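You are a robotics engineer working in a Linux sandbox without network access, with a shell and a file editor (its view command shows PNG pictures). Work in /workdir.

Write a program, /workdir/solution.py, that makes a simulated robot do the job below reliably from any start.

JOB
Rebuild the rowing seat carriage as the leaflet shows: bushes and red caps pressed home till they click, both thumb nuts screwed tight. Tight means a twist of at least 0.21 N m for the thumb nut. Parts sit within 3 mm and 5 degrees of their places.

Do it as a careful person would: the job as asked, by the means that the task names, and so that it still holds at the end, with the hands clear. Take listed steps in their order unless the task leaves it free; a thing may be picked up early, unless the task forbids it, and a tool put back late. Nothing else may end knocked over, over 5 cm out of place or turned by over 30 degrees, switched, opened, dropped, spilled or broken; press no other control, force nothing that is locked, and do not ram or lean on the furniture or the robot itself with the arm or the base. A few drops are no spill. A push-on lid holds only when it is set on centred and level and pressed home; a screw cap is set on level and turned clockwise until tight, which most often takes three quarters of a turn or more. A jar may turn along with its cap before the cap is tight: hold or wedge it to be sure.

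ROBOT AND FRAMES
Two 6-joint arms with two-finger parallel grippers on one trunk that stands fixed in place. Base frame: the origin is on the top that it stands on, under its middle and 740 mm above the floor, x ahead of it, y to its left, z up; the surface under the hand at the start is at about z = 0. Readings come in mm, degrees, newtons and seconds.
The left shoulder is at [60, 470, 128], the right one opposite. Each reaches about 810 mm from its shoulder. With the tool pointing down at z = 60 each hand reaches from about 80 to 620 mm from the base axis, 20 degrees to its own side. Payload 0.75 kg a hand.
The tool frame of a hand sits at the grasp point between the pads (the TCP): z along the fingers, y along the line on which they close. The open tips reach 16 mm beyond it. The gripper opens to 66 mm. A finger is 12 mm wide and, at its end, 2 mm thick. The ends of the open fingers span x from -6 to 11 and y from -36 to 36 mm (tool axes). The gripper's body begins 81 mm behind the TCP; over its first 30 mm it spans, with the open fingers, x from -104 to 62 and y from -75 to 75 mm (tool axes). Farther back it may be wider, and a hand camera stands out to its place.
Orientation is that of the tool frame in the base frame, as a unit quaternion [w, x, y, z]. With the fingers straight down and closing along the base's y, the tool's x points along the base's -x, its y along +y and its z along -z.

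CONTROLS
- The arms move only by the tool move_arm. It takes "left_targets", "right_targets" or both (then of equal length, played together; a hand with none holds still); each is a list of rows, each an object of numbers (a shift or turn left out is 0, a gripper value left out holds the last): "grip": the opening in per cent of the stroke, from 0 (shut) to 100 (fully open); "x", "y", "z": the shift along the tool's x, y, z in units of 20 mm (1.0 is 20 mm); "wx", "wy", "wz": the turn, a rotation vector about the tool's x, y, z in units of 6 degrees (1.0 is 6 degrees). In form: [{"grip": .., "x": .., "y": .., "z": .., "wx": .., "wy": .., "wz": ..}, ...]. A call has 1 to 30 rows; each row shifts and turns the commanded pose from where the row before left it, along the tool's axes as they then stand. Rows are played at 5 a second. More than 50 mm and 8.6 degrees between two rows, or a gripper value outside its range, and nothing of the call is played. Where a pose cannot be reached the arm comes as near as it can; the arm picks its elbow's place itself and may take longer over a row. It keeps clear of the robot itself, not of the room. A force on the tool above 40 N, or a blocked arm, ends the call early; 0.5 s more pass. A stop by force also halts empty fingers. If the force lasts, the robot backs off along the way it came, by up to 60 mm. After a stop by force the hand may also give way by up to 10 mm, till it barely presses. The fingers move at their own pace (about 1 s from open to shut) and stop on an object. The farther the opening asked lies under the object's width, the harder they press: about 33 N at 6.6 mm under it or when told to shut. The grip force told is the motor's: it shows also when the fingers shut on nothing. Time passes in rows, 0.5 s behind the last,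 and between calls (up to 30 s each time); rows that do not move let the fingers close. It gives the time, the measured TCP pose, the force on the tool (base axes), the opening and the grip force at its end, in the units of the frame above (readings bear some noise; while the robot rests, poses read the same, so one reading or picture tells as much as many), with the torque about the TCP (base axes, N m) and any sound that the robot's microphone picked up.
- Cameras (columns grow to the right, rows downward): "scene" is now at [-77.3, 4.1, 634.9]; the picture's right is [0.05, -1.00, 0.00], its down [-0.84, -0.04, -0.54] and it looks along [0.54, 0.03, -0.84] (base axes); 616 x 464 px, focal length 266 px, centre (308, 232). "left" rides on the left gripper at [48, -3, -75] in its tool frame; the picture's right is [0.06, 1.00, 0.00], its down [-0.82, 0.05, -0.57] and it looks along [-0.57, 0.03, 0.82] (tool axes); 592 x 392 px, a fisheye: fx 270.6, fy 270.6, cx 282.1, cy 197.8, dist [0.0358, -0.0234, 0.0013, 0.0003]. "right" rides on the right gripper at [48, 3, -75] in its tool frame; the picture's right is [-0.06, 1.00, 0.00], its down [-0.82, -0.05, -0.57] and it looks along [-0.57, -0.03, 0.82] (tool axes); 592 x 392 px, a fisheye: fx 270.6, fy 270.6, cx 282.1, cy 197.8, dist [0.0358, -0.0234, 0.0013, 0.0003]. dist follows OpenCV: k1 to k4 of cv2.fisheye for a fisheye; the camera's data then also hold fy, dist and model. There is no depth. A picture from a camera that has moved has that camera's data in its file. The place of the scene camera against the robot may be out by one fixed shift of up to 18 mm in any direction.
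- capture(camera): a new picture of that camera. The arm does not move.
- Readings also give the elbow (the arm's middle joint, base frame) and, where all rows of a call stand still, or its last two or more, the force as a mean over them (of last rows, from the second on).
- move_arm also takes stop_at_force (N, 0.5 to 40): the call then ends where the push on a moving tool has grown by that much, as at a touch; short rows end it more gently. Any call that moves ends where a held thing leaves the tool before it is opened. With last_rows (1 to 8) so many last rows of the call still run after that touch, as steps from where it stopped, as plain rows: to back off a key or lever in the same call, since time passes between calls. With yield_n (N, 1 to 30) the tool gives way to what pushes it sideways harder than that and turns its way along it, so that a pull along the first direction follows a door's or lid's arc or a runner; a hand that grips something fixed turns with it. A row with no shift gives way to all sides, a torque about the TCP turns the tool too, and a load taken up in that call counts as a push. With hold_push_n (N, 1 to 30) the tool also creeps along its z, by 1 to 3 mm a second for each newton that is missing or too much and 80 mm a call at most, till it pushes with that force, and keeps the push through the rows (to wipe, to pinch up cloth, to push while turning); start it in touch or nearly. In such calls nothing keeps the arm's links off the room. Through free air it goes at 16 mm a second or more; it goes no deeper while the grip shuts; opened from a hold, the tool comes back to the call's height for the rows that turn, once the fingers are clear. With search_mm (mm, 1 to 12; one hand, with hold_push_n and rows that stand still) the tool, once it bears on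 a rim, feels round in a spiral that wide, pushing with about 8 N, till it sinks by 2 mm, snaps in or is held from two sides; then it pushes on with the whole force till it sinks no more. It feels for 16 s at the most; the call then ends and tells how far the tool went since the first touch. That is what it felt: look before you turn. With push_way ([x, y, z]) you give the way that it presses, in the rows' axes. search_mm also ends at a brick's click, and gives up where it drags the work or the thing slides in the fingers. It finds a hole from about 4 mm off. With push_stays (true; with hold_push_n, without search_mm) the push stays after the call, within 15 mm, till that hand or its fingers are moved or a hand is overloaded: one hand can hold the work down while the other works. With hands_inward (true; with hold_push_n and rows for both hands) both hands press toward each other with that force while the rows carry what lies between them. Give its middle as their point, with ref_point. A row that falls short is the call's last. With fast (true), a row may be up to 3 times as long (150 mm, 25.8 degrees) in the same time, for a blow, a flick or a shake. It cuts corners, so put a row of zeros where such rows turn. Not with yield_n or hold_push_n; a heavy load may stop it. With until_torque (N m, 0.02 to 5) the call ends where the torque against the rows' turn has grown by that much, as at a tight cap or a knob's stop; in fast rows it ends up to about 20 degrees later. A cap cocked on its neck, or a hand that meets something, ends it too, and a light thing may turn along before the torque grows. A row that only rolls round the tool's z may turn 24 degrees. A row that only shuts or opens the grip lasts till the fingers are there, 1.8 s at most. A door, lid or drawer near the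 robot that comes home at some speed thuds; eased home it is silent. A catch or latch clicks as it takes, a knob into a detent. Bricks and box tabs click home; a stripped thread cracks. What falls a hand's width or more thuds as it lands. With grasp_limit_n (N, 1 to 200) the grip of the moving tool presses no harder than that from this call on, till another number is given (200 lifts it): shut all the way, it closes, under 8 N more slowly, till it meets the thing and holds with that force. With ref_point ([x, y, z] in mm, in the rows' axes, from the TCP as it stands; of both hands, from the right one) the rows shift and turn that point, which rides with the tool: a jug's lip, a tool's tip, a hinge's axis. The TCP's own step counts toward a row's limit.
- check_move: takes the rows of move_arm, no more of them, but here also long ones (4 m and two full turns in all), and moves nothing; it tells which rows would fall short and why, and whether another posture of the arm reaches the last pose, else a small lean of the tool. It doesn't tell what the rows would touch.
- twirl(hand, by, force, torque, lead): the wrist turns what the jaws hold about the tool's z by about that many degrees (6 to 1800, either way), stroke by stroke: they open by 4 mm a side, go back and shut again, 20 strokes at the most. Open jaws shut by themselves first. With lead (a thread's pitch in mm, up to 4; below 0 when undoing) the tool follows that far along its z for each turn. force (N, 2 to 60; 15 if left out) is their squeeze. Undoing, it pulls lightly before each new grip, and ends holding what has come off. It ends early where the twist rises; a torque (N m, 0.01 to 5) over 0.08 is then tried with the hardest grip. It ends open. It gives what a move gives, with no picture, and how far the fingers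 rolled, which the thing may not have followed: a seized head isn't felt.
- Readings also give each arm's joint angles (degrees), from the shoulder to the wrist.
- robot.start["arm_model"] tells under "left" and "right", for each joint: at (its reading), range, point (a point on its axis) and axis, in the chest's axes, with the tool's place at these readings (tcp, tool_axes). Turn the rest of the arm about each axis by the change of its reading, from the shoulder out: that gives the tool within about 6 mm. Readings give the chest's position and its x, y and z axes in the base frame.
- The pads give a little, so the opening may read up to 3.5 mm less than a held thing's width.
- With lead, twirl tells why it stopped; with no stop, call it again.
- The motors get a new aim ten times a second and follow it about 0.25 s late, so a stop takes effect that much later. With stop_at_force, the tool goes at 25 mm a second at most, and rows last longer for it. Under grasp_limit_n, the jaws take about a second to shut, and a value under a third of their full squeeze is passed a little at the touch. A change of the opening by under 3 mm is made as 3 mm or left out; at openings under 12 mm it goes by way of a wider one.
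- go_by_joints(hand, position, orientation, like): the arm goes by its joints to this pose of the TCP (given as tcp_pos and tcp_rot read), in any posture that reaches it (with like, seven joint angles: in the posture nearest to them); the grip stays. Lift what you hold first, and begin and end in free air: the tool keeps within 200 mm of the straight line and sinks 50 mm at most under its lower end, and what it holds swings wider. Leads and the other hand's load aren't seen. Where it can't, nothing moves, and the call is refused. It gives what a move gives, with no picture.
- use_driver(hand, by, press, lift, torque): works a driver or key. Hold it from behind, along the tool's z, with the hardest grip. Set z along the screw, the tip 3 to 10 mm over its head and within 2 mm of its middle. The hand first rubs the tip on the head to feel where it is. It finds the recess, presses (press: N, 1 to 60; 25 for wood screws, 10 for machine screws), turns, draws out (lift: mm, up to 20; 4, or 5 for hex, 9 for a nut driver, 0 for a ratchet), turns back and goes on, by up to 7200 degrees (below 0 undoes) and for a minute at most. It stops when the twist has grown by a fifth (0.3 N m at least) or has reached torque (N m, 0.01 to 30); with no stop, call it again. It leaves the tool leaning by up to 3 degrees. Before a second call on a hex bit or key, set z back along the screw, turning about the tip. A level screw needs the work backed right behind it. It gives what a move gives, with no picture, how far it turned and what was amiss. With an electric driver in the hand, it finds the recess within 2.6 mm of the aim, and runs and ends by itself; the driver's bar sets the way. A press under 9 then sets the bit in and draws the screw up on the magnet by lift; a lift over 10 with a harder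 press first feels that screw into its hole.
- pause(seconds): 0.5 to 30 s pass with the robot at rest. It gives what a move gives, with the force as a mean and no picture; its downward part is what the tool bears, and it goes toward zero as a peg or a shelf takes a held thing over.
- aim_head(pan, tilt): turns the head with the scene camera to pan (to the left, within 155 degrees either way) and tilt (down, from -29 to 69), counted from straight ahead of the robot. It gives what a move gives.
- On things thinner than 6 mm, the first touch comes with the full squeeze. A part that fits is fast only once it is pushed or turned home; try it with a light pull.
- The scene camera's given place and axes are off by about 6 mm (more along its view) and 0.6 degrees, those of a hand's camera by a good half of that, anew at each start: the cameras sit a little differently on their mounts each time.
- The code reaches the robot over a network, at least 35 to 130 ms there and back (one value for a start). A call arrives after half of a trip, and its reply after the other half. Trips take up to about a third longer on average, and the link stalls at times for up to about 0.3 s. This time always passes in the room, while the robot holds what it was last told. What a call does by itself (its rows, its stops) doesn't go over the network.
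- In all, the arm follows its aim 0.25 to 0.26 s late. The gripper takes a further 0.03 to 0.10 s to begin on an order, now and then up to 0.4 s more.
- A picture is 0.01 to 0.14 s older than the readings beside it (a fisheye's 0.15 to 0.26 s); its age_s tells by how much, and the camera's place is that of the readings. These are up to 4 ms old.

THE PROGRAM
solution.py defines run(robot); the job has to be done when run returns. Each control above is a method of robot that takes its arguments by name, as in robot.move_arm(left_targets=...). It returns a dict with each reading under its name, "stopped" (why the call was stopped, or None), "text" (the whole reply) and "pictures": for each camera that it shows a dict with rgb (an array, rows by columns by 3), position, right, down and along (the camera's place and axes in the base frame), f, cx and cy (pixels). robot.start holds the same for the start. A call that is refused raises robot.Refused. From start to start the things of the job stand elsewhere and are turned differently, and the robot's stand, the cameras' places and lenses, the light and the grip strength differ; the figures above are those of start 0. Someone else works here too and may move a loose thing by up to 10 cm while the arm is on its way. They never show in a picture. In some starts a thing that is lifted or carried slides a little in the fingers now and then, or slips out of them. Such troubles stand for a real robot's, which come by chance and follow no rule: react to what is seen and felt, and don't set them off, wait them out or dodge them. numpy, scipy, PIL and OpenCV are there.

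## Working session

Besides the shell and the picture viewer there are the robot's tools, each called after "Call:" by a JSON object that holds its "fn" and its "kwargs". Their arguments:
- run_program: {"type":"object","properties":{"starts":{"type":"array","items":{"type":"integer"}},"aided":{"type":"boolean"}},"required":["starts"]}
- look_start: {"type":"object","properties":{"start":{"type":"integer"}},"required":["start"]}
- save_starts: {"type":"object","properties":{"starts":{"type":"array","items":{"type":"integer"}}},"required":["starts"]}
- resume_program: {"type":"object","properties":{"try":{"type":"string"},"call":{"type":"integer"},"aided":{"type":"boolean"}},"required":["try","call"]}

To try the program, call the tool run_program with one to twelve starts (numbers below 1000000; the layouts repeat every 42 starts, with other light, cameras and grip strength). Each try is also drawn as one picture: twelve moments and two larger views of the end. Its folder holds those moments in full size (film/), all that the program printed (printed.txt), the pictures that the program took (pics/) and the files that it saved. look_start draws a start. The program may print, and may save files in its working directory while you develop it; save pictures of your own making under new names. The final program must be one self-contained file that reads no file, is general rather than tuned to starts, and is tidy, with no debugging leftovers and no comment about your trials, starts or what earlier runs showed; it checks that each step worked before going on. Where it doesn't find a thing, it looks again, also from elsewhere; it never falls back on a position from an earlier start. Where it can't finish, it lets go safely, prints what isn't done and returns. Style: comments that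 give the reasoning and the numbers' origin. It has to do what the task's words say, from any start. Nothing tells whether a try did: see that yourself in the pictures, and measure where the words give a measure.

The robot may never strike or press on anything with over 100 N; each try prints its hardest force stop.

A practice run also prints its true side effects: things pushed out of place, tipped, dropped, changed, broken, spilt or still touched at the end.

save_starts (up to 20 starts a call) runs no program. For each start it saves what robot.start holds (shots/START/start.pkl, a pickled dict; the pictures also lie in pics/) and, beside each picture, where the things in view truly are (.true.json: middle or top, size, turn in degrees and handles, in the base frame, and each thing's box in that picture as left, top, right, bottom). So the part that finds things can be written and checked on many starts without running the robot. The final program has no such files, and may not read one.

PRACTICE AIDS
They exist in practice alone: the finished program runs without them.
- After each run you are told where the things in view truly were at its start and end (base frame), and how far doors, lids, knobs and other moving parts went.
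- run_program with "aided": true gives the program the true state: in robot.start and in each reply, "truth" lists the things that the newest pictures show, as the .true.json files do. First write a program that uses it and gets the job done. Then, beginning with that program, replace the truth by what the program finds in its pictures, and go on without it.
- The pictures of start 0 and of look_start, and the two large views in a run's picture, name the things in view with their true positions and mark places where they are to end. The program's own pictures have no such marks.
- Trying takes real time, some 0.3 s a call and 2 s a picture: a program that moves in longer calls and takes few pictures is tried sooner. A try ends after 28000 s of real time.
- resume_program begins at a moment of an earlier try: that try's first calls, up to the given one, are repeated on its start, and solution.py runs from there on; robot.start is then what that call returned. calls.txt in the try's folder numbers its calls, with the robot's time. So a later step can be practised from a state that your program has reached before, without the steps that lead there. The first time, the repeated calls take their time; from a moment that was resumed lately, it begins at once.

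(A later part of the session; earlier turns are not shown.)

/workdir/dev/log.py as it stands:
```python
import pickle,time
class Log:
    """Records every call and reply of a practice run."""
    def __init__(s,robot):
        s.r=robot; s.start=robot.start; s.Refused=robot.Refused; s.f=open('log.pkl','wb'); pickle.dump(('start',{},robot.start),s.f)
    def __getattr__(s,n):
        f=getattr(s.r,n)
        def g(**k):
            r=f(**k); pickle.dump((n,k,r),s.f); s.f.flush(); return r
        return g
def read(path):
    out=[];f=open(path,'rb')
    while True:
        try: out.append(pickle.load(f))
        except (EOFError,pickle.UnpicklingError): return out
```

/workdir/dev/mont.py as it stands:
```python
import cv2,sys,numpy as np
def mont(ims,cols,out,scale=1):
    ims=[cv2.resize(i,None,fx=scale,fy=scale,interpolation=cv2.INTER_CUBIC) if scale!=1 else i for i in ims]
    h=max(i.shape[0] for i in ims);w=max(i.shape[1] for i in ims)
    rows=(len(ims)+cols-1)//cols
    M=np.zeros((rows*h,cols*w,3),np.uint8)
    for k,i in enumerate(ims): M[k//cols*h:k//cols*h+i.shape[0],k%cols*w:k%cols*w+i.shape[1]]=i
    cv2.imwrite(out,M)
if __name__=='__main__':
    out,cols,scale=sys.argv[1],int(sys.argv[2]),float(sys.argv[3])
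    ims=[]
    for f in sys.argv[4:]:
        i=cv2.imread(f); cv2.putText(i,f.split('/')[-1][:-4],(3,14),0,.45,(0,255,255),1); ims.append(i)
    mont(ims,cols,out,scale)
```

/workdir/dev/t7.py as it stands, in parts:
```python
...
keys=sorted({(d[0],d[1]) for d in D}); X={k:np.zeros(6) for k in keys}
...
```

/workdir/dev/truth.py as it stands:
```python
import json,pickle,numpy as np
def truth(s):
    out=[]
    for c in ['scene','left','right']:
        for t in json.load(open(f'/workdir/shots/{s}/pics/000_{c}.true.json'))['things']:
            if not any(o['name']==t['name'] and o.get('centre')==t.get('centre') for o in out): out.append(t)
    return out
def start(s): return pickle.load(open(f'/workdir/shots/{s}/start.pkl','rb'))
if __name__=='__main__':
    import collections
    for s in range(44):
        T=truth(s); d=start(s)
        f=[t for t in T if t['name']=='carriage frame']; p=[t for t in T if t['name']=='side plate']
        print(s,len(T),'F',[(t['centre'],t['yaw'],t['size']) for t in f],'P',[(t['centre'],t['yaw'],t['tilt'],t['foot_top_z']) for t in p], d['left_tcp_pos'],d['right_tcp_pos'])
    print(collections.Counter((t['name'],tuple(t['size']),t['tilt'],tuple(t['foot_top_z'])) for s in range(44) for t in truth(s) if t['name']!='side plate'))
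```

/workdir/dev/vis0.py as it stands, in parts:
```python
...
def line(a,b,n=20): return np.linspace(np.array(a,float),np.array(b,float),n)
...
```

View /workdir/start0/pics/000_scene.png

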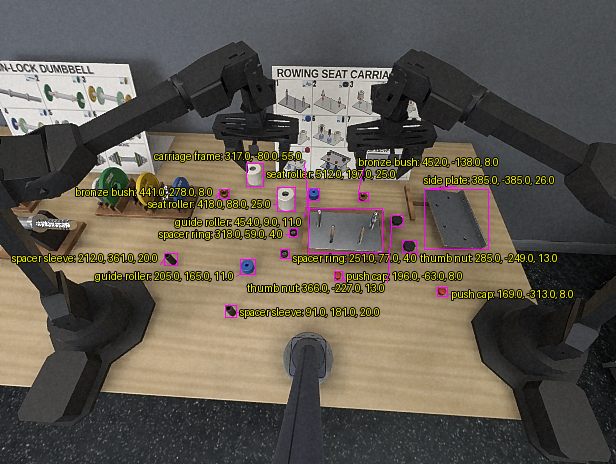

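```bash
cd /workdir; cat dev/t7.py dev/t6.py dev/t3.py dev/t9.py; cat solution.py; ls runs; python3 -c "
import sys; sys.path.insert(0,'dev')
from truth import *
d=start(0); print(d.keys()); print(d['arm_model']); print(d['text'][:3000]); print({k:(v if k!='rgb' else 0) for k,v in d['pictures']['right'].items()})
for t in truth(0): print(t)
"
```

```text
import sys,pickle; sys.path.insert(0,'dev')
from vis0 import *; from mont import mont
from scipy.optimize import least_squares
np.set_printoptions(precision=2,suppress=True,linewidth=200)
D,nom=pickle.load(open('tmp/D.pkl','rb'))
for h,s in(('left',-1),('right',1)): nom[h]=(np.array([48,2.9*s,-74.7]),nom[h][1])
# model: A(x,dy,z) tip corner inner; B(x,dy); C(x,dy at z=-50); Ao dy; Dd (x,dy at z=-25)
def model(m,w):
    A=np.array([m[0],m[1],m[2]]);B=np.array([m[3],m[4],m[2]]);C=np.array([m[5],m[6],-50]);Ao=np.array([m[0],m[7],m[2]]);E=np.array([m[8],m[9],-25])
    P=[];T=[]
    for s in(-1,1):
        for a,b,n,lo,hi in((A,B,5,.2,.8),(B,C,16,.04,.95),(Ao,E,14,.05,.85)):
            q=a+np.linspace(lo,hi,n)[:,None]*(b-a); t=np.tile((b-a)/np.linalg.norm(b-a),(n,1))
            q[:,1]=s*(q[:,1]+w/2); t[:,1]*=s; P.append(q); T.append(t*s*(1 if a is Ao else -1))
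    return np.vstack(P),np.vstack(T)
m=np.array([5,0,16,-5,0,-21,7,1,14,18.])
keys=sorted({(d[0],d[1]) for d in D}); X={k:np.zeros(6) for k in keys}
pose=lambda h,x:(nom[h][0]+x[:3],Rv(x[3:])@nom[h][1])
def normals(v,P,T,ps):
    u=v.proj(P,ps); t=v.proj(P+T*.3,ps)-u; n=np.c_[t[:,1],-t[:,0]]; return u,n/np.linalg.norm(n,axis=1)[:,None]
for d in D: d[2].L=np.log(cv2.GaussianBlur(d[2].lum,(0,0),.6)+25)
P,T=model(m,66); u,n=normals(D[1][2],P,T,pose('right',np.zeros(6))); print(u[[0,10,25]],n[[0,10,25]])
m=np.array([7,0,18,-2.6,-.2,-21,7.3,1,16,16.])
# start from hand-picked lines in the start-0 right picture
v=[d for d in D if d[:2]==[0,'right']][1][2]
X[0,'right']=np.array([0,-3.35,0,0,0,0.])
def fline(p):
    r=[]
    for w,s,a,b in((65.9,-1,100,196),(65.9,1,480,173),(30.1,-1,150,190),(30.1,1,440,176)):
        q=line([7,s*(w/2+1),20],[p[0],s*(w/2+p[1]),-25],400); r.append(np.linalg.norm(v.proj(q,pose('right',X[0,'right']))-[a,b],axis=1).min())
    return r
o=least_squares(fline,[14,14]); print(o.x,o.fun); m=np.array([7,0,20,-2.6,-.2,-23,7.3,1,*o.x])
sgn=None
def measure(d,rng):
    v=d[2];P,T=model(m,d[3]);u,n=normals(v,P,T,pose(d[1],X[d[0],d[1]]))
    ss=np.arange(-rng-1,rng+1.01,.5); F=samp(v.lum,u[:,None]+ss[None,:,None]*n[:,None])
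    G=(F[:,4:]-F[:,:-4]); Gs=G/(F[:,:-4]+30); j=Gs[:,1:-1].argmax(1)+1; I=np.arange(len(P))
    for _ in range(2): j=np.clip(j+(G[I,np.minimum(j+1,G.shape[1]-1)]>G[I,j])-1*(G[I,j-1]>G[I,j]),1,G.shape[1]-2)
    g0,g1,g2=G[I,j-1],G[I,j],G[I,j+1]
    off=ss[j+2]+.5*np.clip(.5*(g0-g2)/np.minimum(g0-2*g1+g2,-1e-6),-.5,.5)
    return u+off[:,None]*n,n,g1>20
def resid(d,M,m,x): return ((d[2].proj(model(m,d[3])[0],pose(d[1],x))-M[0])*M[1]).sum(1)*M[2]
for k in keys:
    d=[d for d in D if (d[0],d[1])==k][0]; v=d[2]; P,T=model(m,d[3]); best=(-9,)
    u,n=normals(v,P,T,pose(k[1],np.zeros(6)))
    G=np.stack(np.meshgrid(*[np.arange(-9,9.1,1)]*3),-1).reshape(-1,3); U=v.pix((P[None]-nom[k[1]][0]-G[:,None])@nom[k[1]][1])
    sc=np.clip(samp(v.L,U+2*n)-samp(v.L,U-2*n),-.5,.7).mean(1); X[k]=np.r_[G[sc.argmax()],0,0,0]
sig=np.array([2.5,2.5,2.5,.3,.3,.3])
for rng in(4,3,2,2,2,2,2):
    Ms=[measure(d,rng) for d in D]
    N=10+6*len(keys); H=np.zeros((N,N)); g=np.zeros(N); rs=[]
    for d,M in zip(D,Ms):
        k=(d[0],d[1]); x=X[k]; r=resid(d,M,m,x); z=np.r_[m,x]
        J=np.array([(resid(d,M,(z+e)[:10],(z+e)[10:])-r)/.01 for e in np.eye(16)*.01]).T
        W=1/(1+(r/(rng*.25))**2)/.4**2; idx=np.r_[np.arange(10),10+6*keys.index(k)+np.arange(6)]
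        H[np.ix_(idx,idx)]+=J.T@(J*W[:,None]); g[idx]+=J.T@(W*r); rs.append(np.median(abs(r[M[2]])))
    pr=np.r_[np.full(10,1e-3),np.tile(1/sig**2,len(keys))]; z=np.r_[np.zeros(10),np.concatenate([X[k] for k in keys])]
    dz=-np.linalg.solve(H+np.diag(pr),g+pr*z); m=m+dz[:10]
    for i,k in enumerate(keys): X[k]=X[k]+dz[10+6*i:16+6*i]
    print(m,np.mean(rs),np.max(rs))
for h in('left','right'):
    A=np.array([X[k] for k in keys if k[1]==h]); print(h,A.mean(0),A.std(0))
for s in(0,2,3,6): print(s,X[s,'right'],X[s,'left'])
pickle.dump(X,open('tmp/X.pkl','wb'))
import sys,pickle; sys.path.insert(0,'dev')
from vis0 import *; from log import read; from mont import mont; from truth import start
from scipy.optimize import least_squares
np.set_printoptions(precision=2,suppress=True,linewidth=200)
D=[]
for s in range(44):
    st=start(s)
    for h in('left','right'):
        v=View(st['pictures'][h]); tp=np.array(st[h+'_tcp_pos']); tR=q2R(st[h+'_tcp_rot'])
        D.append([s,h,v,st[h+'_width'],(v.p-tp)@tR,tR.T@v.R])
nom={}
for h in('left','right'):
    P=np.array([d[4] for d in D if d[1]==h]); Rm=Rot.from_matrix([d[5] for d in D if d[1]==h]).mean().as_matrix()
    print(h,P.mean(0),P.std(0),np.array([rv(Rm.T@d[5]) for d in D if d[1]==h]).std(0),Rm.T.round(4).tolist())
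    print(np.array([np.r_[d[2].f,d[2].c] for d in D if d[1]==h]).std(0))
    nom[h]=(P.mean(0),Rm)
L=read('runs/009_start0/log.pkl')
for i in(3,4,6,7,9,10,12,13):
    h=L[i][1]['camera']; m=[L[j][2] for j in range(i) if L[j][0]=='move_arm'][-1]
    D.append([0,h,View(L[i][2]['pictures'][h]),m[h+'_width']])
# hand-picked corners, right camera
v=D[-1][2]; obs={'A':[(65.9,-1,205,147.5),(65.9,1,374,138.5),(30.1,-1,249.3,143.7),(30.1,1,328.5,139.5)],'B':[(65.9,-1,209.3,169),(65.9,1,370.7,161),(30.1,-1,252.7,166.3),(30.1,1,327.3,162.7)],
'C':[(65.9,-1,149,355),(65.9,1,449.3,341.5),(30.1,-1,210.7,361.3),(30.1,1,388.5,353.7)],'K':[(65.9,-1,122.3,254),(65.9,1,469.3,236.3),(30.1,-1,193.3,256.3),(30.1,1,399.3,245.3)]}
def f(x):
    r=[]
    for j,k in enumerate(obs):
        for w,s,a,b in obs[k]:
            p=x[1+3*j:4+3*j]; r+=list(v.proj(np.array([p[0],s*(w/2+p[1]),p[2]]),(nom['right'][0]+[0,x[0],0],nom['right'][1]))-[a,b])
    return r
o=least_squares(f,[0,6,0,16,-6,0,16,-20,0,-50,15,0,-35]); print(o.x,np.std(o.fun))
pickle.dump((D,nom),open('tmp/D.pkl','wb'))
import sys,pickle; sys.path.insert(0,'dev')
from vis0 import *; from log import read; from mont import mont
from scipy.optimize import minimize
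np.set_printoptions(precision=2,suppress=True,linewidth=200)
V=[]
for s in(0,2,3,6):
    L=read(f'runs/008_start{s}/log.pkl'); c=np.array([267. if s==2 else 317,-80,0])
    for i,(n,k,r) in enumerate(L):
        if n=='capture' and k['camera']!='scene': V.append((View(r['pictures'][k['camera']]),c))
for g in(-.5,0,.5,1,1.5):
    print(g,np.mean([fit_rect(v,c,59+g,95+g)[1] for v,c in V[::3]]))
W=[]
for v,c in V:
    pose,e,ng,*_=fit_rect(v,c,59.5,95.5); v.p,v.R=pose[0]-c,pose[1]
    v.g=cv2.GaussianBlur(v.im,(0,0),.5); W.append(v)
pickle.dump(W,open('tmp/W.pkl','wb'))
def score(x,y,r,z0,z1):
    S=0
    for v in W:
        z=np.linspace(z0,z1,12); d=np.array([x,y])-v.p[:2]; L=np.linalg.norm(d); d/=L
        if L<20: continue
        for sg in(-1,1):
            a=np.arccos(r/L); n=-d*np.cos(a)+sg*np.sin(a)*np.array([-d[1],d[0]])
            f=lambda rr:samp(v.g,v.proj(np.c_[np.tile([x,y]+n*rr,(12,1)),z]))
            S+=np.minimum(np.abs(f(r+.35)-f(r-.35)).mean(1),30).mean()
    return S/len(W)
for nm,x0 in(('axle',[17,73,6]),('axle',[17,-73,6]),('pin',[-39,38,4]),('pin',[-39,-38,4])):
    best=max((score(x0[0]+dx,x0[1]+dy,x0[2],32,85),dx,dy) for dx in range(-6,7) for dy in range(-5,6))
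    for z0,z1 in((30,55),(60,88)):
        o=minimize(lambda p:-score(*p,z0,z1),[x0[0]+best[1],x0[1]+best[2],x0[2]],method='Nelder-Mead',options=dict(xatol=.02,fatol=.01,initial_simplex=np.array([x0[0]+best[1],x0[1]+best[2],x0[2]])+np.r_[np.zeros((1,3)),np.eye(3)*.5]))
        print(nm,o.x,-o.fun)
import sys,pickle; sys.path.insert(0,'dev')
from vis0 import *; from truth import *; from mont import mont
np.set_printoptions(precision=2,suppress=True,linewidth=200)
im=np.full((900,1800,3),255,np.uint8)
col={'seat roller':(200,200,0),'guide roller':(255,0,0),'spacer sleeve':(0,0,0),'bronze bush':(0,140,220),'thumb nut':(120,0,120),'push cap':(0,0,255),'spacer ring':(0,140,0),'side plate':(255,0,255),'table':(170,170,170),'tray':(30,60,110)}
T0=[]
for s in range(42):
    st=start(s)
    for cam in('scene','left','right'):
        v=View(st['pictures'][cam]); lg=np.log(v.im+8); a=lg[...,0]-lg[...,1]; b=lg[...,1]-lg[...,2]; l=lg.mean(2)
        w=(a+b>.2)&(a+b<.9)&(v.lum>70)&(a>-.05)&(a<.35); a0,b0,l0=np.median(a[w]),np.median(b[w]),np.median(l[w]); T0.append((a0,b0,np.exp(l0)))
        a=a-a0;b=b-b0; w=((abs(a)<.06)&(abs(b)<.1)&(l>l0-.9)).astype(np.float32); sg=12 if cam=='scene' else 20
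        l=l-(cv2.GaussianBlur(l*w,(0,0),sg)+l0*.01)/(cv2.GaussianBlur(w,(0,0),sg)+.01)
        def put(n,ys,xs):
            for y,x in zip(ys,xs):
                c=col[n]
                cv2.circle(im,(int(350+a[y,x]*330),int(400-b[y,x]*330)),1,c,-1)
                cv2.circle(im,(int(1300+(a[y,x]+b[y,x])*260),int(300-l[y,x]*260)),1,c,-1)
        for t in json.load(open(f'shots/{s}/pics/000_{cam}.true.json'))['things']:
            if 'box' not in t or t['name'] not in col or cam=='scene' and t['name']=='spacer ring': continue
            x0,y0,x1,y1=t['box']
            if cam!='scene' and (y1>140 or y0<2 or x0<70 or x1>500): continue
            m=np.zeros(a.shape,bool); m[max(y0,0):y1,max(x0,0):x1]=True; ys,xs=np.nonzero(m&(w==0))
            if len(ys)<20: continue
            d=np.hypot(ys-(y0+y1)/2,xs-(x0+x1)/2); k=np.nonzero(d<.3*min(x1-x0,y1-y0))[0]
            if len(k): k=np.random.choice(k,6); put(t['name'],ys[k],xs[k])
        if cam=='scene':
            P=np.c_[np.random.uniform(50,500,40),np.random.uniform(60,300,40),np.zeros(40)]; u=v.proj(P).astype(int); u=u[v.lum[u[:,1],u[:,0]]>50]; put('table',u[:,1],u[:,0])
T0=np.array(T0); print(T0.min(0),T0.mean(0),T0.max(0))
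for k in np.arange(-2,2.1,.5):
    cv2.putText(im,str(k),(int(350+k*330),890),0,.4,(0,0,0)); cv2.putText(im,str(k),(0,int(400-k*330)),0,.4,(0,0,0)); cv2.putText(im,str(k),(int(1300+k*260),890),0,.4,(0,0,0)); cv2.putText(im,str(k),(1770,int(300-k*260)),0,.4,(0,0,0))
cv2.imwrite('tmp/a.png',im)
import sys,time; sys.path.insert(0,'/workdir/dev')
from kin import *
import pickle
def run(robot):
    r=robot.start; rng=np.random.default_rng(int(r['left_tcp_pos'][0]*10)); H=('left','right')
    K={h:Kin(r,h) for h in H}; C={}; Q={}; out=[]
    for h,s in zip(H,(1,-1)):
        C[h]=[np.array([280,s*250,220.]),DOWN]
        r=robot.go_by_joints(hand=h,position=list(C[h][0]),orientation=[0,0,1,0]); Q[h]=K[h].ik(*C[h],K[h].at); print(r['time_s'])
    for i in range(60):
        a={};paths={}
        for h,s in zip(H,(1,-1)):
            p,R=C[h]
            if i%6==0:
                while True:
                    p1=np.array([rng.uniform(170,360),s*rng.uniform(130 if s>0 else -30,420),rng.uniform(190,220)])
                    if 220<np.hypot(p1[0]-60,p1[1]-s*470)<510: break
                if s>0: p1[1]=max(p1[1],230)
                R1=Rz(-s*rng.uniform(0,60))@DOWN
            else:
                d=(12,4,25,2,8)[i%6-1]; p1=p+rng.normal(size=3)*d*.6; p1[2]=max(p1[2],165); R1=R
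            n=int(max(np.linalg.norm(p1-p)/28,np.linalg.norm(rv(p1*0+R.T@R1))/5,1)+.99); rr=[]; path=[]
            for k in range(1,n+1):
                t=k/n; t=t*t*(3-2*t); pk=p+t*(p1-p); Rk=R@Rv(t*rv(R.T@R1)); rr+=rows(*C[h],pk,Rk,step=49,ang=8.5); C[h]=[pk,Rk]
                Q[h]=K[h].ik(pk,Rk,Q[h]); path.append(Q[h])
            a[h+'_targets']=rr; paths[h]=path
        n=max(map(len,a.values()))
        for v in a.values(): v+=[{}]*(n+1-len(v))
        r=robot.move_arm(**a)
        if r['stopped']: print(i,r['stopped'])
        for h in H:
            q=K[h].ik(np.array(r[h+'_tcp_pos']),q2R(r[h+'_tcp_rot']),Q[h])
            out.append(dict(h=h,i=i,path=paths[h],q=q,qr=np.array(r[h+'_joint angles'])[J6],J=K[h].fk(q)[2],F=r[h+'_force'],T=r[h+'_torque']))
    pickle.dump(out,open('fr.pkl','wb'))
002_start1
005_start0
006_start0
007_start0
008_start0
008_start2
008_start3
008_start6
009_start0
010_start0
010_start2
010_start3
010_start6
dict_keys(['stopped', 'text', 'time_s', 'left_tcp_pos', 'left_tcp_rot', 'left_force', 'left_torque', 'left_width', 'left_grip_force', 'left_joint angles', 'left_elbow', 'right_tcp_pos', 'right_tcp_rot', 'right_force', 'right_torque', 'right_width', 'right_grip_force', 'right_joint angles', 'right_elbow', 'chest position', 'chest axes', 'head pan, tilt', 'pictures', 'arm_model'])
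{'left': {'at': [52.39, 19.68, 0.0, 62.22, 0.06, 99.4, 52.04], 'range': [[-175.0, 175.0], [-104.0, 70.0], [0.0, 0.0], [2.0, 178.0], [-175.0, 175.0], [-105.0, 126.0], [-175.0, 175.0]], 'point': [[60.0, 470.0, -48.0], [60.0, 470.0, 0.0], [60.0, 470.0, 0.0], [155.9, 345.5, 262.5], [276.7, 188.7, 290.6], [337.1, 110.2, 304.7], [335.6, 112.1, 200.0]], 'axis': [[0.0, 0.0, -1.0], [0.7922, 0.6102, 0.0], [0.0, 0.0, 0.0], [0.7922, 0.6102, 0.0], [-0.6041, 0.7843, -0.1408], [0.7923, 0.6101, -0.0011], [0.0147, -0.0174, 0.9997]], 'slides': [False, False, False, False, False, False, False], 'tcp': [334.3, 113.7, 105.0], 'tool_axes': [[-0.9999, 0.0054, 0.014], [0.0056, 0.9998, 0.0173], [-0.0139, 0.0174, -0.9998]]}, 'right': {'at': [51.75, 15.36, 0.0, 68.69, 0.12, 97.37, 51.24], 'range': [[-175.0, 175.0], [-104.0, 70.0], [0.0, 0.0], [2.0, 178.0], [-175.0, 175.0], [-105.0, 126.0], [-175.0, 175.0]], 'point': [[60.0, -470.0, -48.0], [60.0, -470.0, 0.0], [60.0, -470.0, 0.0], [144.7, -362.5, 273.6], [267.9, -206.3, 294.3], [329.5, -128.2, 304.7], [327.7, -130.1, 200.0]], 'axis': [[0.0, 0.0, 1.0], [-0.7853, 0.6191, 0.0], [0.0, 0.0, 0.0], [-0.7853, 0.6191, 0.0], [0.6157, 0.7811, 0.1038], [-0.7855, 0.6189, 0.002], [-0.0169, -0.0181, -0.9997]], 'slides': [False, False, False, False, False, False, False], 'tcp': [326.2, -131.8, 105.0], 'tool_axes': [[-0.9998, -0.0083, 0.0162], [-0.0085, 0.9998, -0.018], [-0.0161, -0.0181, -0.9997]]}}
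time_s: 0.0
left_tcp_pos: [334.2, 113.9, 232.9]
left_tcp_rot: [-0.007, 0.003, 1.0, 0.009]
left_force: [-0.2, 0.1, -0.2]
left_torque: [0.0, -0.01, -0.02]
left_width: 65.9
left_grip_force: 0.0
left_joint angles: [52.4, 19.7, 0.0, 62.2, 0.1, 99.4, 52.0]
left_elbow: [156.0, 345.8, 390.0]
right_tcp_pos: [326.1, -131.8, 233.0]
right_tcp_rot: [-0.008, -0.004, 1.0, -0.009]
right_force: [0.8, 0.1, -0.4]
right_torque: [0.0, -0.02, 0.04]
right_width: 65.9
right_grip_force: 0.1
right_joint angles: [51.8, 15.4, 0.0, 68.7, 0.1, 97.4, 51.2]
right_elbow: [145.2, -362.1, 402.1]
chest position: [-0.2, 0.0, 127.9]
chest axes: [[1.0, 0.0004, 0.0], [-0.0004, 1.0, 0.0], [0.0, 0.0, 1.0]]
head pan, tilt: [2.9, 57.2]
{'position': array([ 278.8, -127.4,  308.3]), 'right': array([ 0.0505,  0.9985, -0.0201]), 'down': array([ 0.8263, -0.0305,  0.5624]), 'along': array([ 0.5608, -0.0449, -0.8267]), 'f': 270.6, 'cx': 282.1, 'cy': 197.8, 'fy': 270.6, 'dist': array([ 0.0358, -0.0234,  0.0013,  0.0003]), 'model': 'fisheye', 'age_s': 0.234, 'rgb': 0}
{'name': 'side plate', 'centre': [385.0, -385.0, 26.0], 'size': [190.0, 118.0, 22.0], 'yaw': -174.0, 'tilt': 13, 'foot_top_z': [0.0, 53.0], 'box': [424, 189, 488, 249]}
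{'name': 'spacer ring', 'centre': [251.0, 77.0, 4.0], 'size': [22.0, 22.0, 8.0], 'yaw': 8.0, 'tilt': 0, 'foot_top_z': [0.0, 8.0], 'box': [280, 249, 289, 258]}
{'name': 'seat roller', 'centre': [418.0, 88.0, 25.0], 'size': [46.0, 46.0, 50.0], 'yaw': 82.0, 'tilt': 0, 'foot_top_z': [0.0, 50.0], 'box': [277, 187, 295, 211]}
{'name': 'guide roller', 'centre': [205.0, 165.0, 11.0], 'size': [31.0, 31.0, 22.0], 'yaw': 173.0, 'tilt': 0, 'foot_top_z': [0.0, 22.0], 'box': [240, 259, 255, 274]}
{'name': 'spacer sleeve', 'centre': [91.0, 181.0, 20.0], 'size': [16.0, 16.0, 40.0], 'yaw': -4.0, 'tilt': 0, 'foot_top_z': [0.0, 40.0], 'box': [225, 305, 236, 317]}
{'name': 'spacer ring', 'centre': [318.0, 59.0, 4.0], 'size': [22.0, 22.0, 8.0], 'yaw': -110.0, 'tilt': 0, 'foot_top_z': [0.0, 8.0], 'box': [289, 228, 297, 237]}
{'name': 'seat roller', 'centre': [512.0, 197.0, 25.0], 'size': [46.0, 46.0, 50.0], 'yaw': -59.0, 'tilt': 0, 'foot_top_z': [0.0, 50.0], 'box': [246, 163, 263, 186]}
{'name': 'guide roller', 'centre': [454.0, 9.0, 11.0], 'size': [31.0, 31.0, 22.0], 'yaw': 9.0, 'tilt': 0, 'foot_top_z': [0.0, 22.0], 'box': [308, 188, 319, 200]}
{'name': 'spacer sleeve', 'centre': [212.0, 361.0, 20.0], 'size': [16.0, 16.0, 40.0], 'yaw': 169.0, 'tilt': 0, 'foot_top_z': [0.0, 40.0], 'box': [164, 253, 177, 265]}
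{'name': 'bronze bush', 'centre': [452.0, -138.0, 8.0], 'size': [28.0, 28.0, 16.0], 'yaw': -17.0, 'tilt': 0, 'foot_top_z': [0.0, 16.0], 'box': [358, 192, 368, 201]}
{'name': 'thumb nut', 'centre': [285.0, -249.0, 13.0], 'size': [30.0, 30.0, 25.0], 'yaw': -8.0, 'tilt': 0, 'foot_top_z': [0.0, 25.0], 'box': [402, 240, 416, 252]}
{'name': 'push cap', 'centre': [196.0, -63.0, 8.0], 'size': [18.0, 18.0, 16.0], 'yaw': 121.0, 'tilt': 0, 'foot_top_z': [0.0, 16.0], 'box': [334, 271, 342, 280]}
{'name': 'bronze bush', 'centre': [441.0, 278.0, 8.0], 'size': [28.0, 28.0, 16.0], 'yaw': -39.0, 'tilt': 0, 'foot_top_z': [0.0, 16.0], 'box': [219, 189, 229, 198]}
{'name': 'thumb nut', 'centre': [366.0, -227.0, 13.0], 'size': [30.0, 30.0, 25.0], 'yaw': -76.0, 'tilt': 0, 'foot_top_z': [0.0, 25.0], 'box': [391, 215, 403, 226]}
{'name': 'push cap', 'centre': [169.0, -313.0, 8.0], 'size': [18.0, 18.0, 16.0], 'yaw': -83.0, 'tilt': 0, 'foot_top_z': [0.0, 16.0], 'box': [437, 287, 447, 296]}
{'name': 'carriage frame', 'centre': [317.0, -80.0, 55.0], 'size': [190.0, 118.0, 98.0], 'yaw': -90.0, 'tilt': 0, 'foot_top_z': [6.0, 105.0], 'box': [308, 208, 382, 252]}
```

```bash
cd /workdir; ls runs/009_start0 runs/009_start0/pics | head -60; python3 -c "
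import sys; sys.path.insert(0,'dev')
from log import read
from mont import mont
import cv2
L=read('runs/008_start0/log.pkl')
ims=[r['pictures'][k['camera']]['rgb'][::-1,::-1,::-1].copy() for n,k,r in L if n=='capture' and k['camera']=='right']
mont(ims[:6],3,'tmp/a.png')
L=read('runs/009_start0/log.pkl')
ims=[r['pictures'][k['camera']]['rgb'][::-1,::-1,::-1].copy() for n,k,r in L[28:] if n=='capture' and k['camera']!='scene']
print(len(ims))
mont(ims[:9],3,'tmp/b.png')
"
```

```text
runs/009_start0:
calls.txt
film
film.png
log.pkl
pics
printed.txt
solution.py

runs/009_start0/pics:
000_left.json
000_left.png
000_right.json
000_right.png
000_scene.json
000_scene.png
003_left.json
003_left.png
004_right.json
004_right.png
007_left.json
007_left.png
008_right.json
008_right.png
010_left.json
010_left.png
011_right.json
011_right.png
013_left.json
013_left.png
014_right.json
014_right.png
016_left.json
016_left.png
017_right.json
017_right.png
020_left.json
020_left.png
021_right.json
021_right.png
023_left.json
023_left.png
026_left.json
026_left.png
028_left.json
028_left.png
033_left.json
033_left.png
035_left.json
035_left.png
040_left.json
040_left.png
042_left.json
042_left.png
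047_left.json
047_left.png
049_left.json
049_left.png
054_left.json
054_left.png
15
```

View /workdir/tmp/a.png

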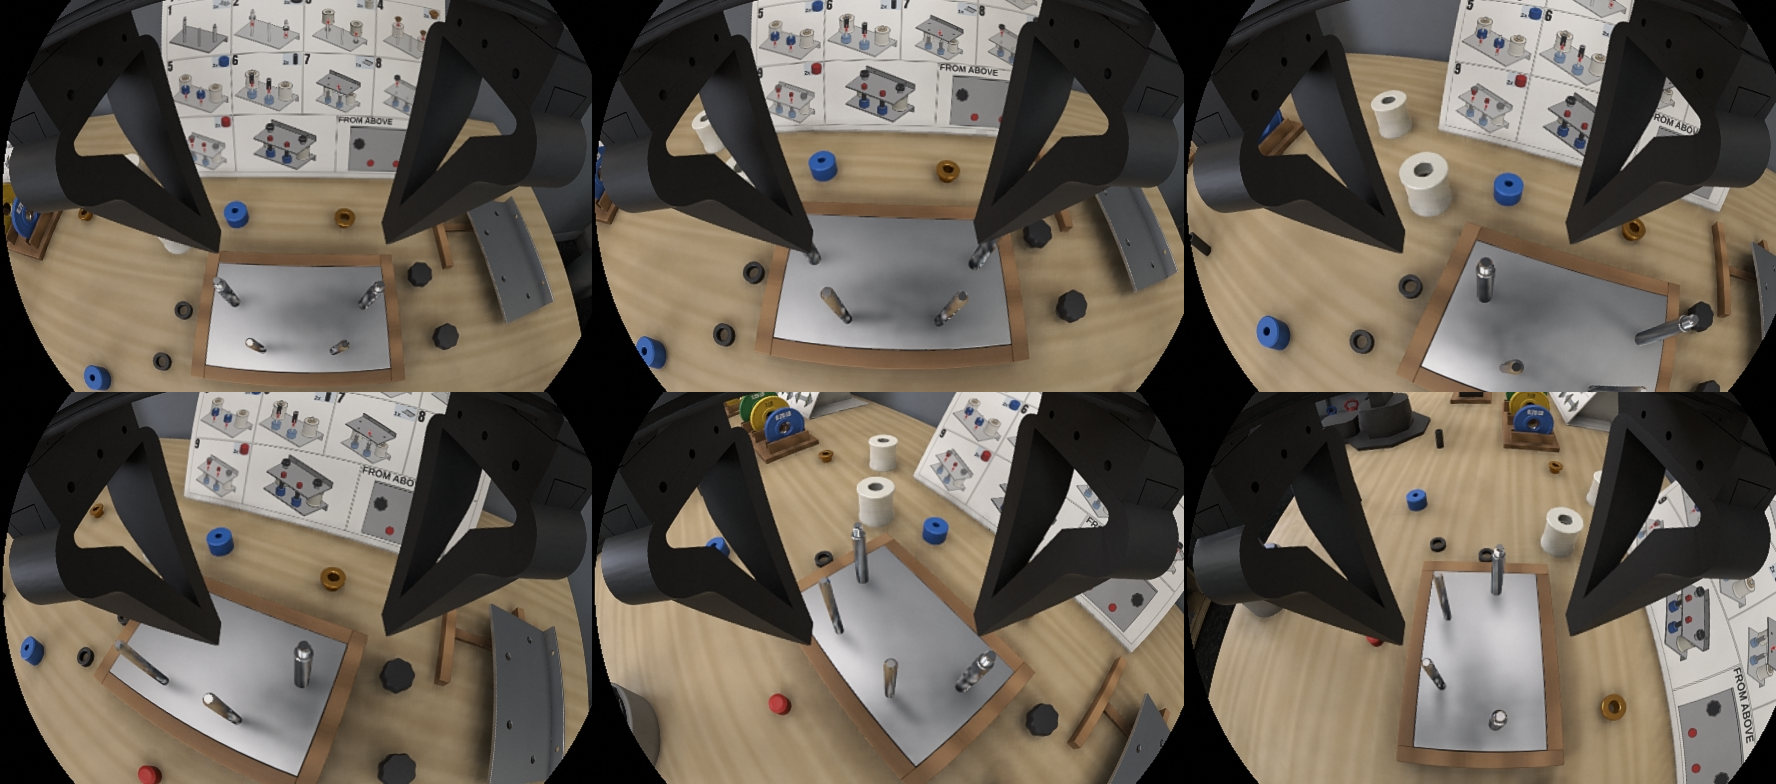

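View /workdir/tmp/b.png

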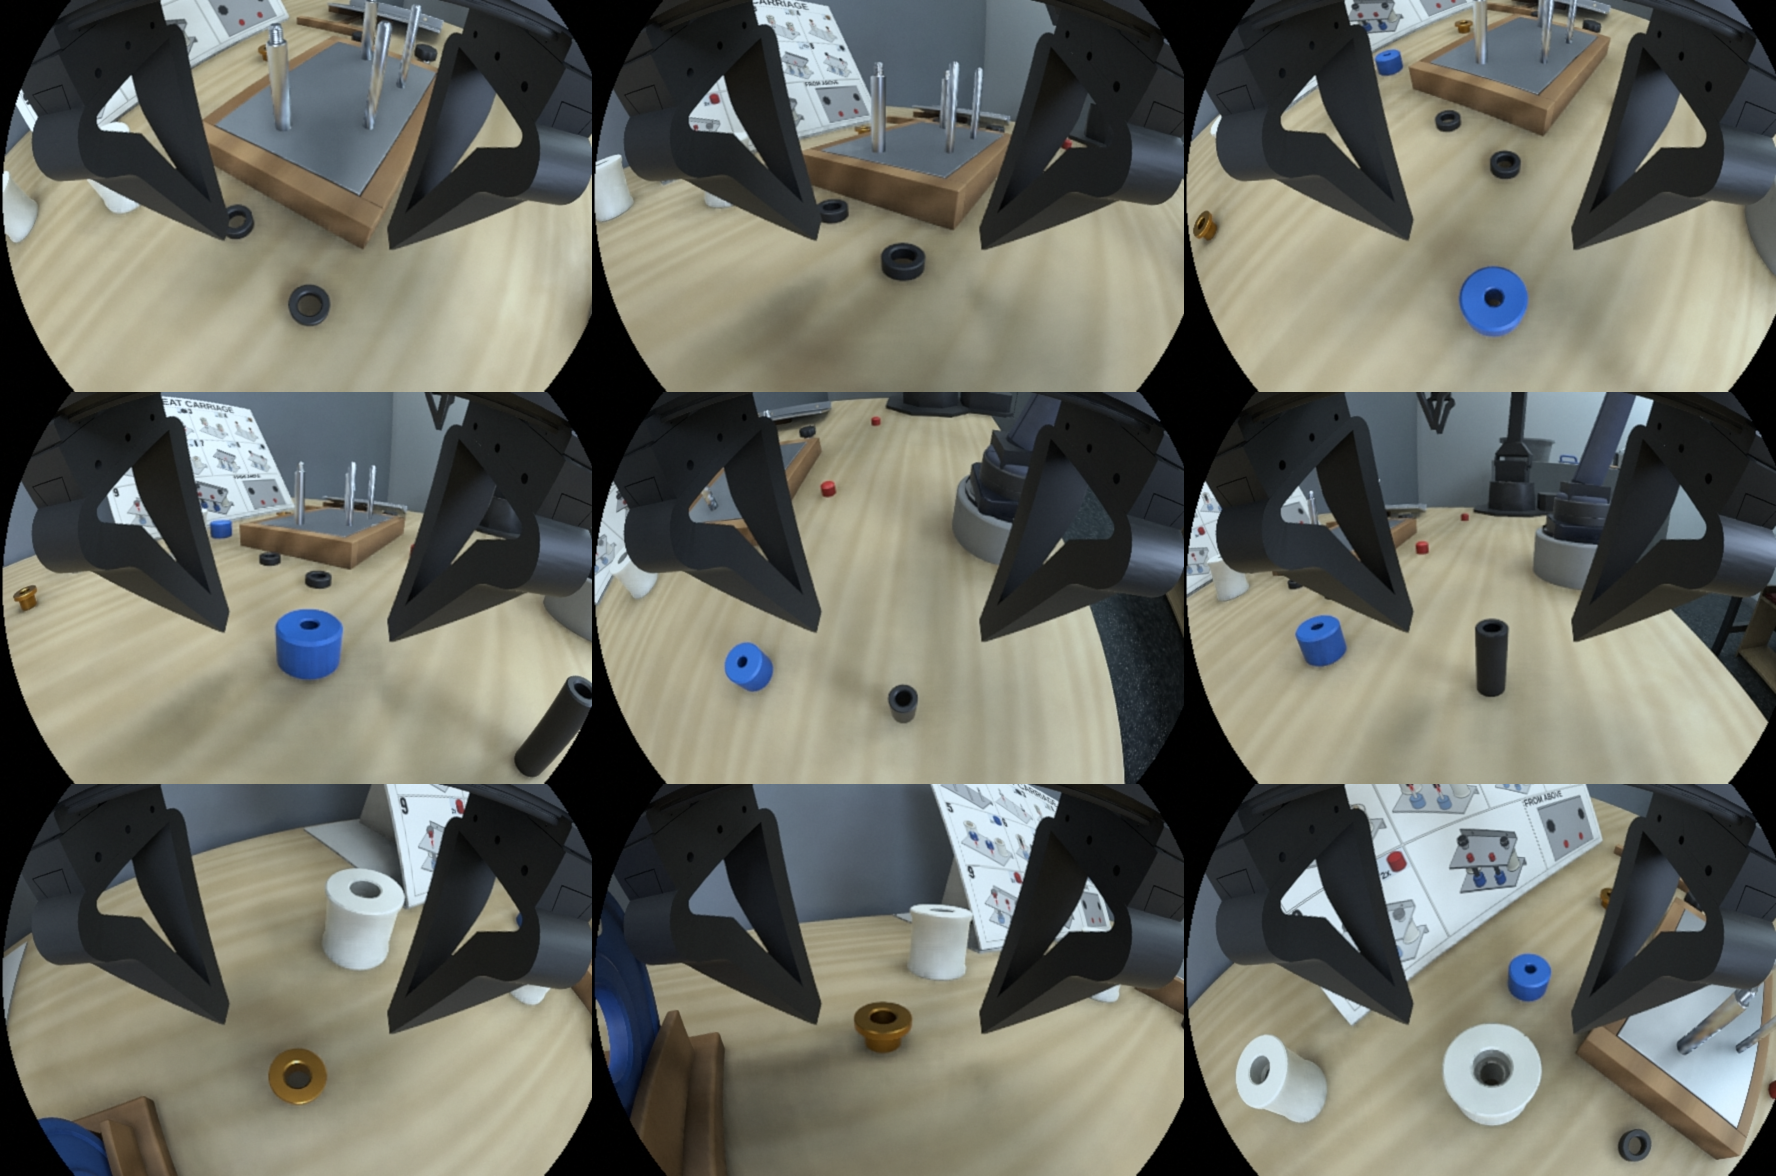

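```bash
cd /workdir; python3 -c "
import sys; sys.path.insert(0,'dev')
from log import read
from mont import mont
import cv2
ims=[]
for s in (0,2,3,6):
    L=read(f'runs/008_start{s}/log.pkl')
    ims+=[r['pictures']['scene']['rgb'][:,:,::-1].copy() for n,k,r in L if n=='capture' and k['camera']=='scene'][:1]
print([(n,k if n!='move_arm' else '') for n,k,r in L[:6]])
mont(ims,2,'tmp/a.png',1.5)
"; nproc; free -m; df -h . | tail -1
```

```text
[('start', {}), ('move_arm', ''), ('aim_head', {'pan': 0, 'tilt': 60}), ('capture', {'camera': 'scene'}), ('move_arm', ''), ('capture', {'camera': 'right'})]
2
               total        used        free      shared  buff/cache   available
Mem:            3984         367        3554          13         282        3616
Swap:              0           0           0
/dev/vda        252G  2.7G   79G   4% /
```

View /workdir/tmp/a.png

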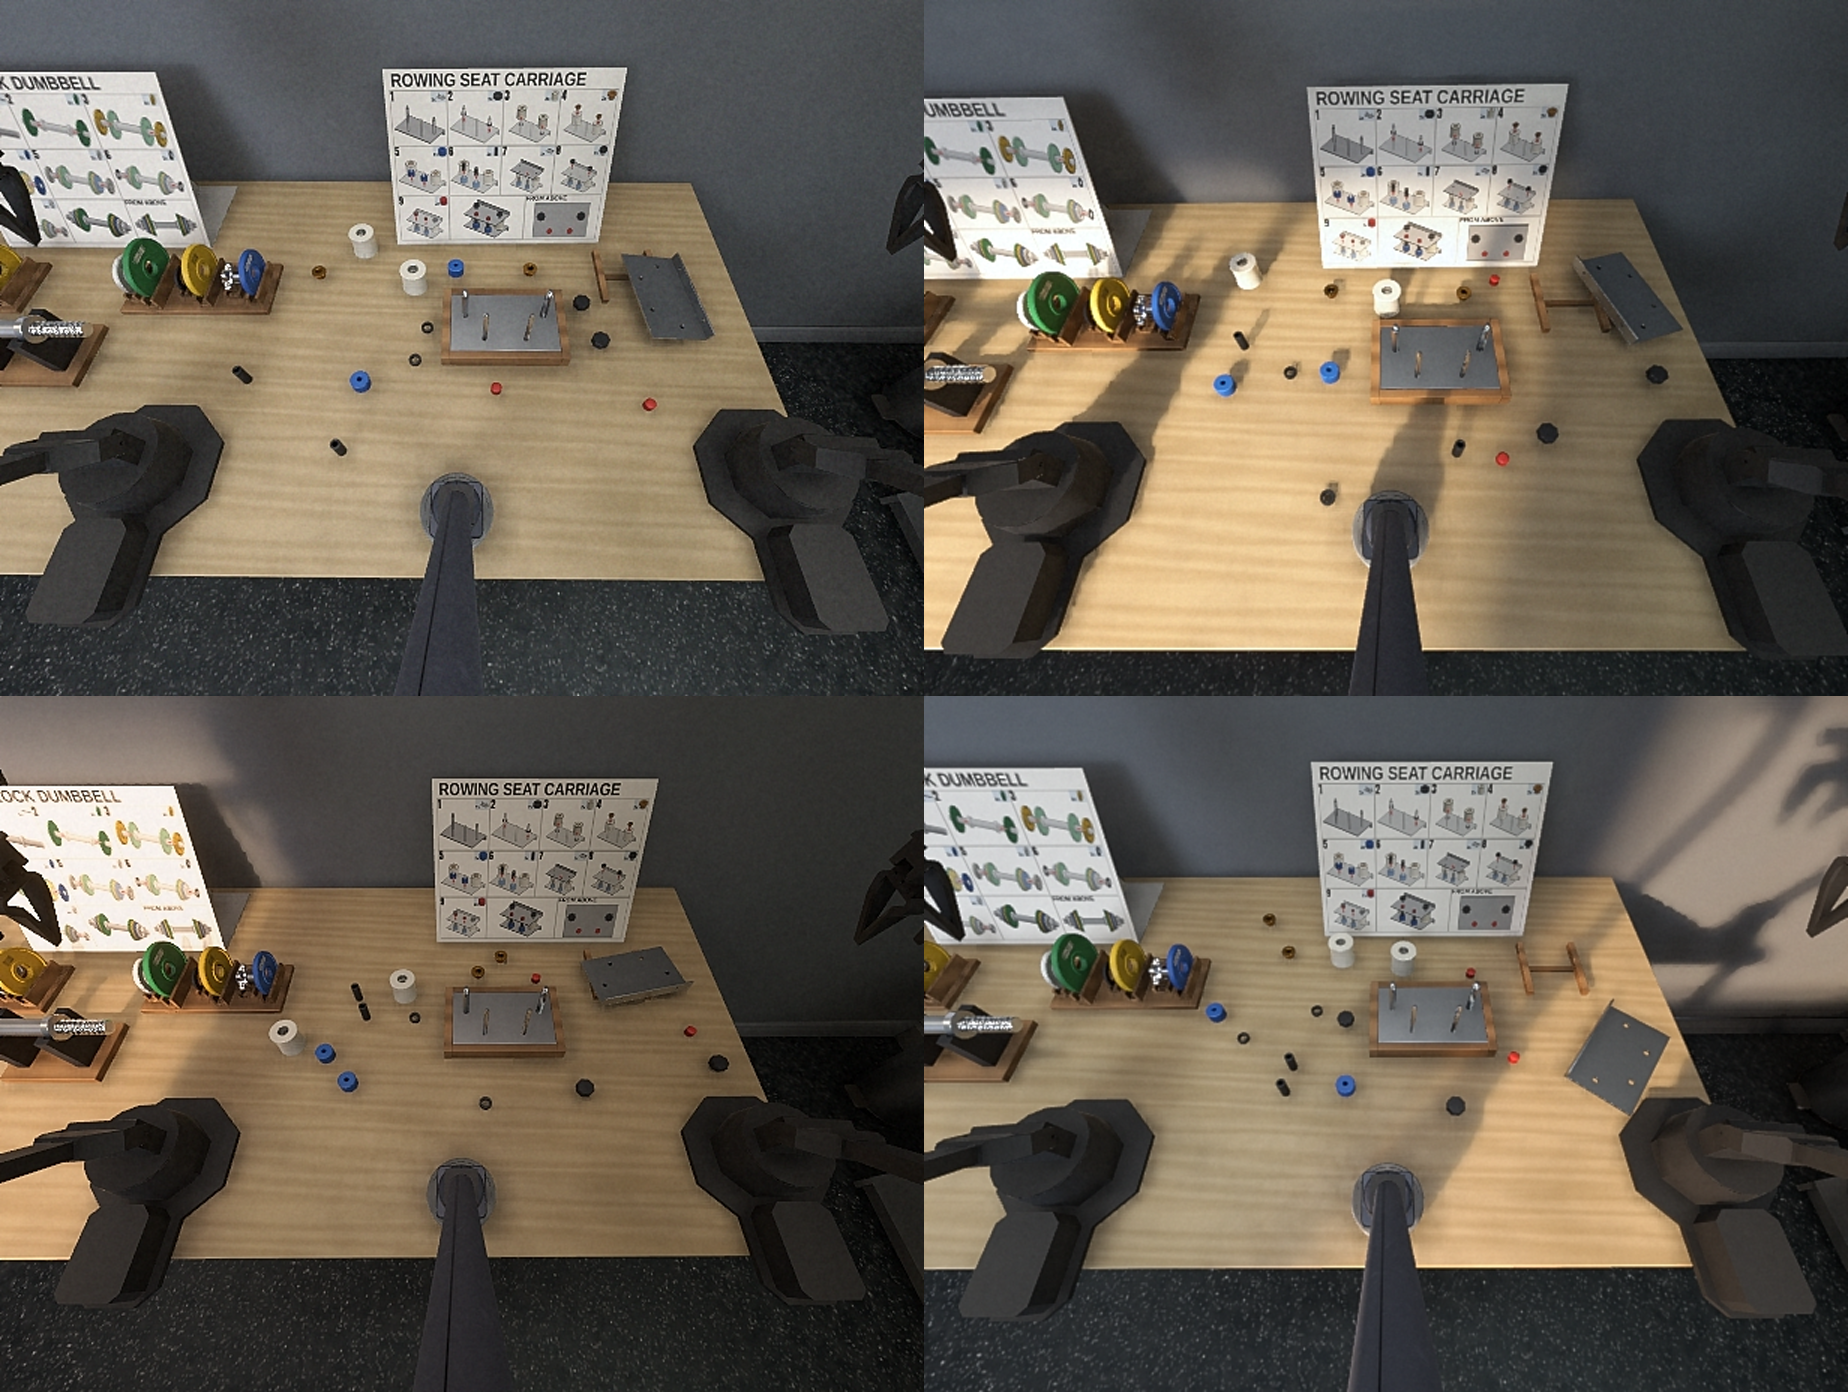

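```bash
cd /workdir; cat > dev/t10.py <<'E'
import sys,pickle; sys.path.insert(0,'dev')
from vis0 import *; from log import read; from mont import mont
L=read('runs/009_start0/log.pkl')
ims=[]
for i,(n,k,r) in enumerate(L[:29]):
    if n=='capture':
        m=[L[j][2] for j in range(i) if L[j][0]=='move_arm'][-1]; h=k['camera']
        print(i,h,m[h+'_width'])
        im=(255*(r['pictures'][h]['rgb'][:,:,::-1]/255.)**.55).astype(np.uint8)
        if i in(4,10): 
            im=cv2.resize(im,None,fx=1.5,fy=1.5,interpolation=cv2.INTER_CUBIC)
            for x in range(0,592,50): cv2.putText(im,str(x),(int(x*1.5),12),0,.4,(0,0,255)); cv2.line(im,(int(x*1.5),0),(int(x*1.5),588),(0,0,255),1)
            for y in range(0,392,50): cv2.putText(im,str(y),(0,int(y*1.5)),0,.4,(0,0,255)); cv2.line(im,(0,int(y*1.5)),(888,int(y*1.5)),(0,0,255),1)
            ims.append(im)
        if i in(15,16,19,20): ims.append(cv2.resize(im[::-1,::-1],None,fx=1.5,fy=1.5,interpolation=cv2.INTER_CUBIC))
mont(ims,2,'tmp/a.png')
E
python3 dev/t10.py
```

```text
3 left 65.9
4 right 65.9
6 left 46.1
7 right 46.1
9 left 30.1
10 right 30.1
12 left 16.0
13 right 17.0
15 left 0.0
16 right 0.0
18 left 65.9
19 right 65.9
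21 left 65.9
23 left 65.9
25 left 65.9
```

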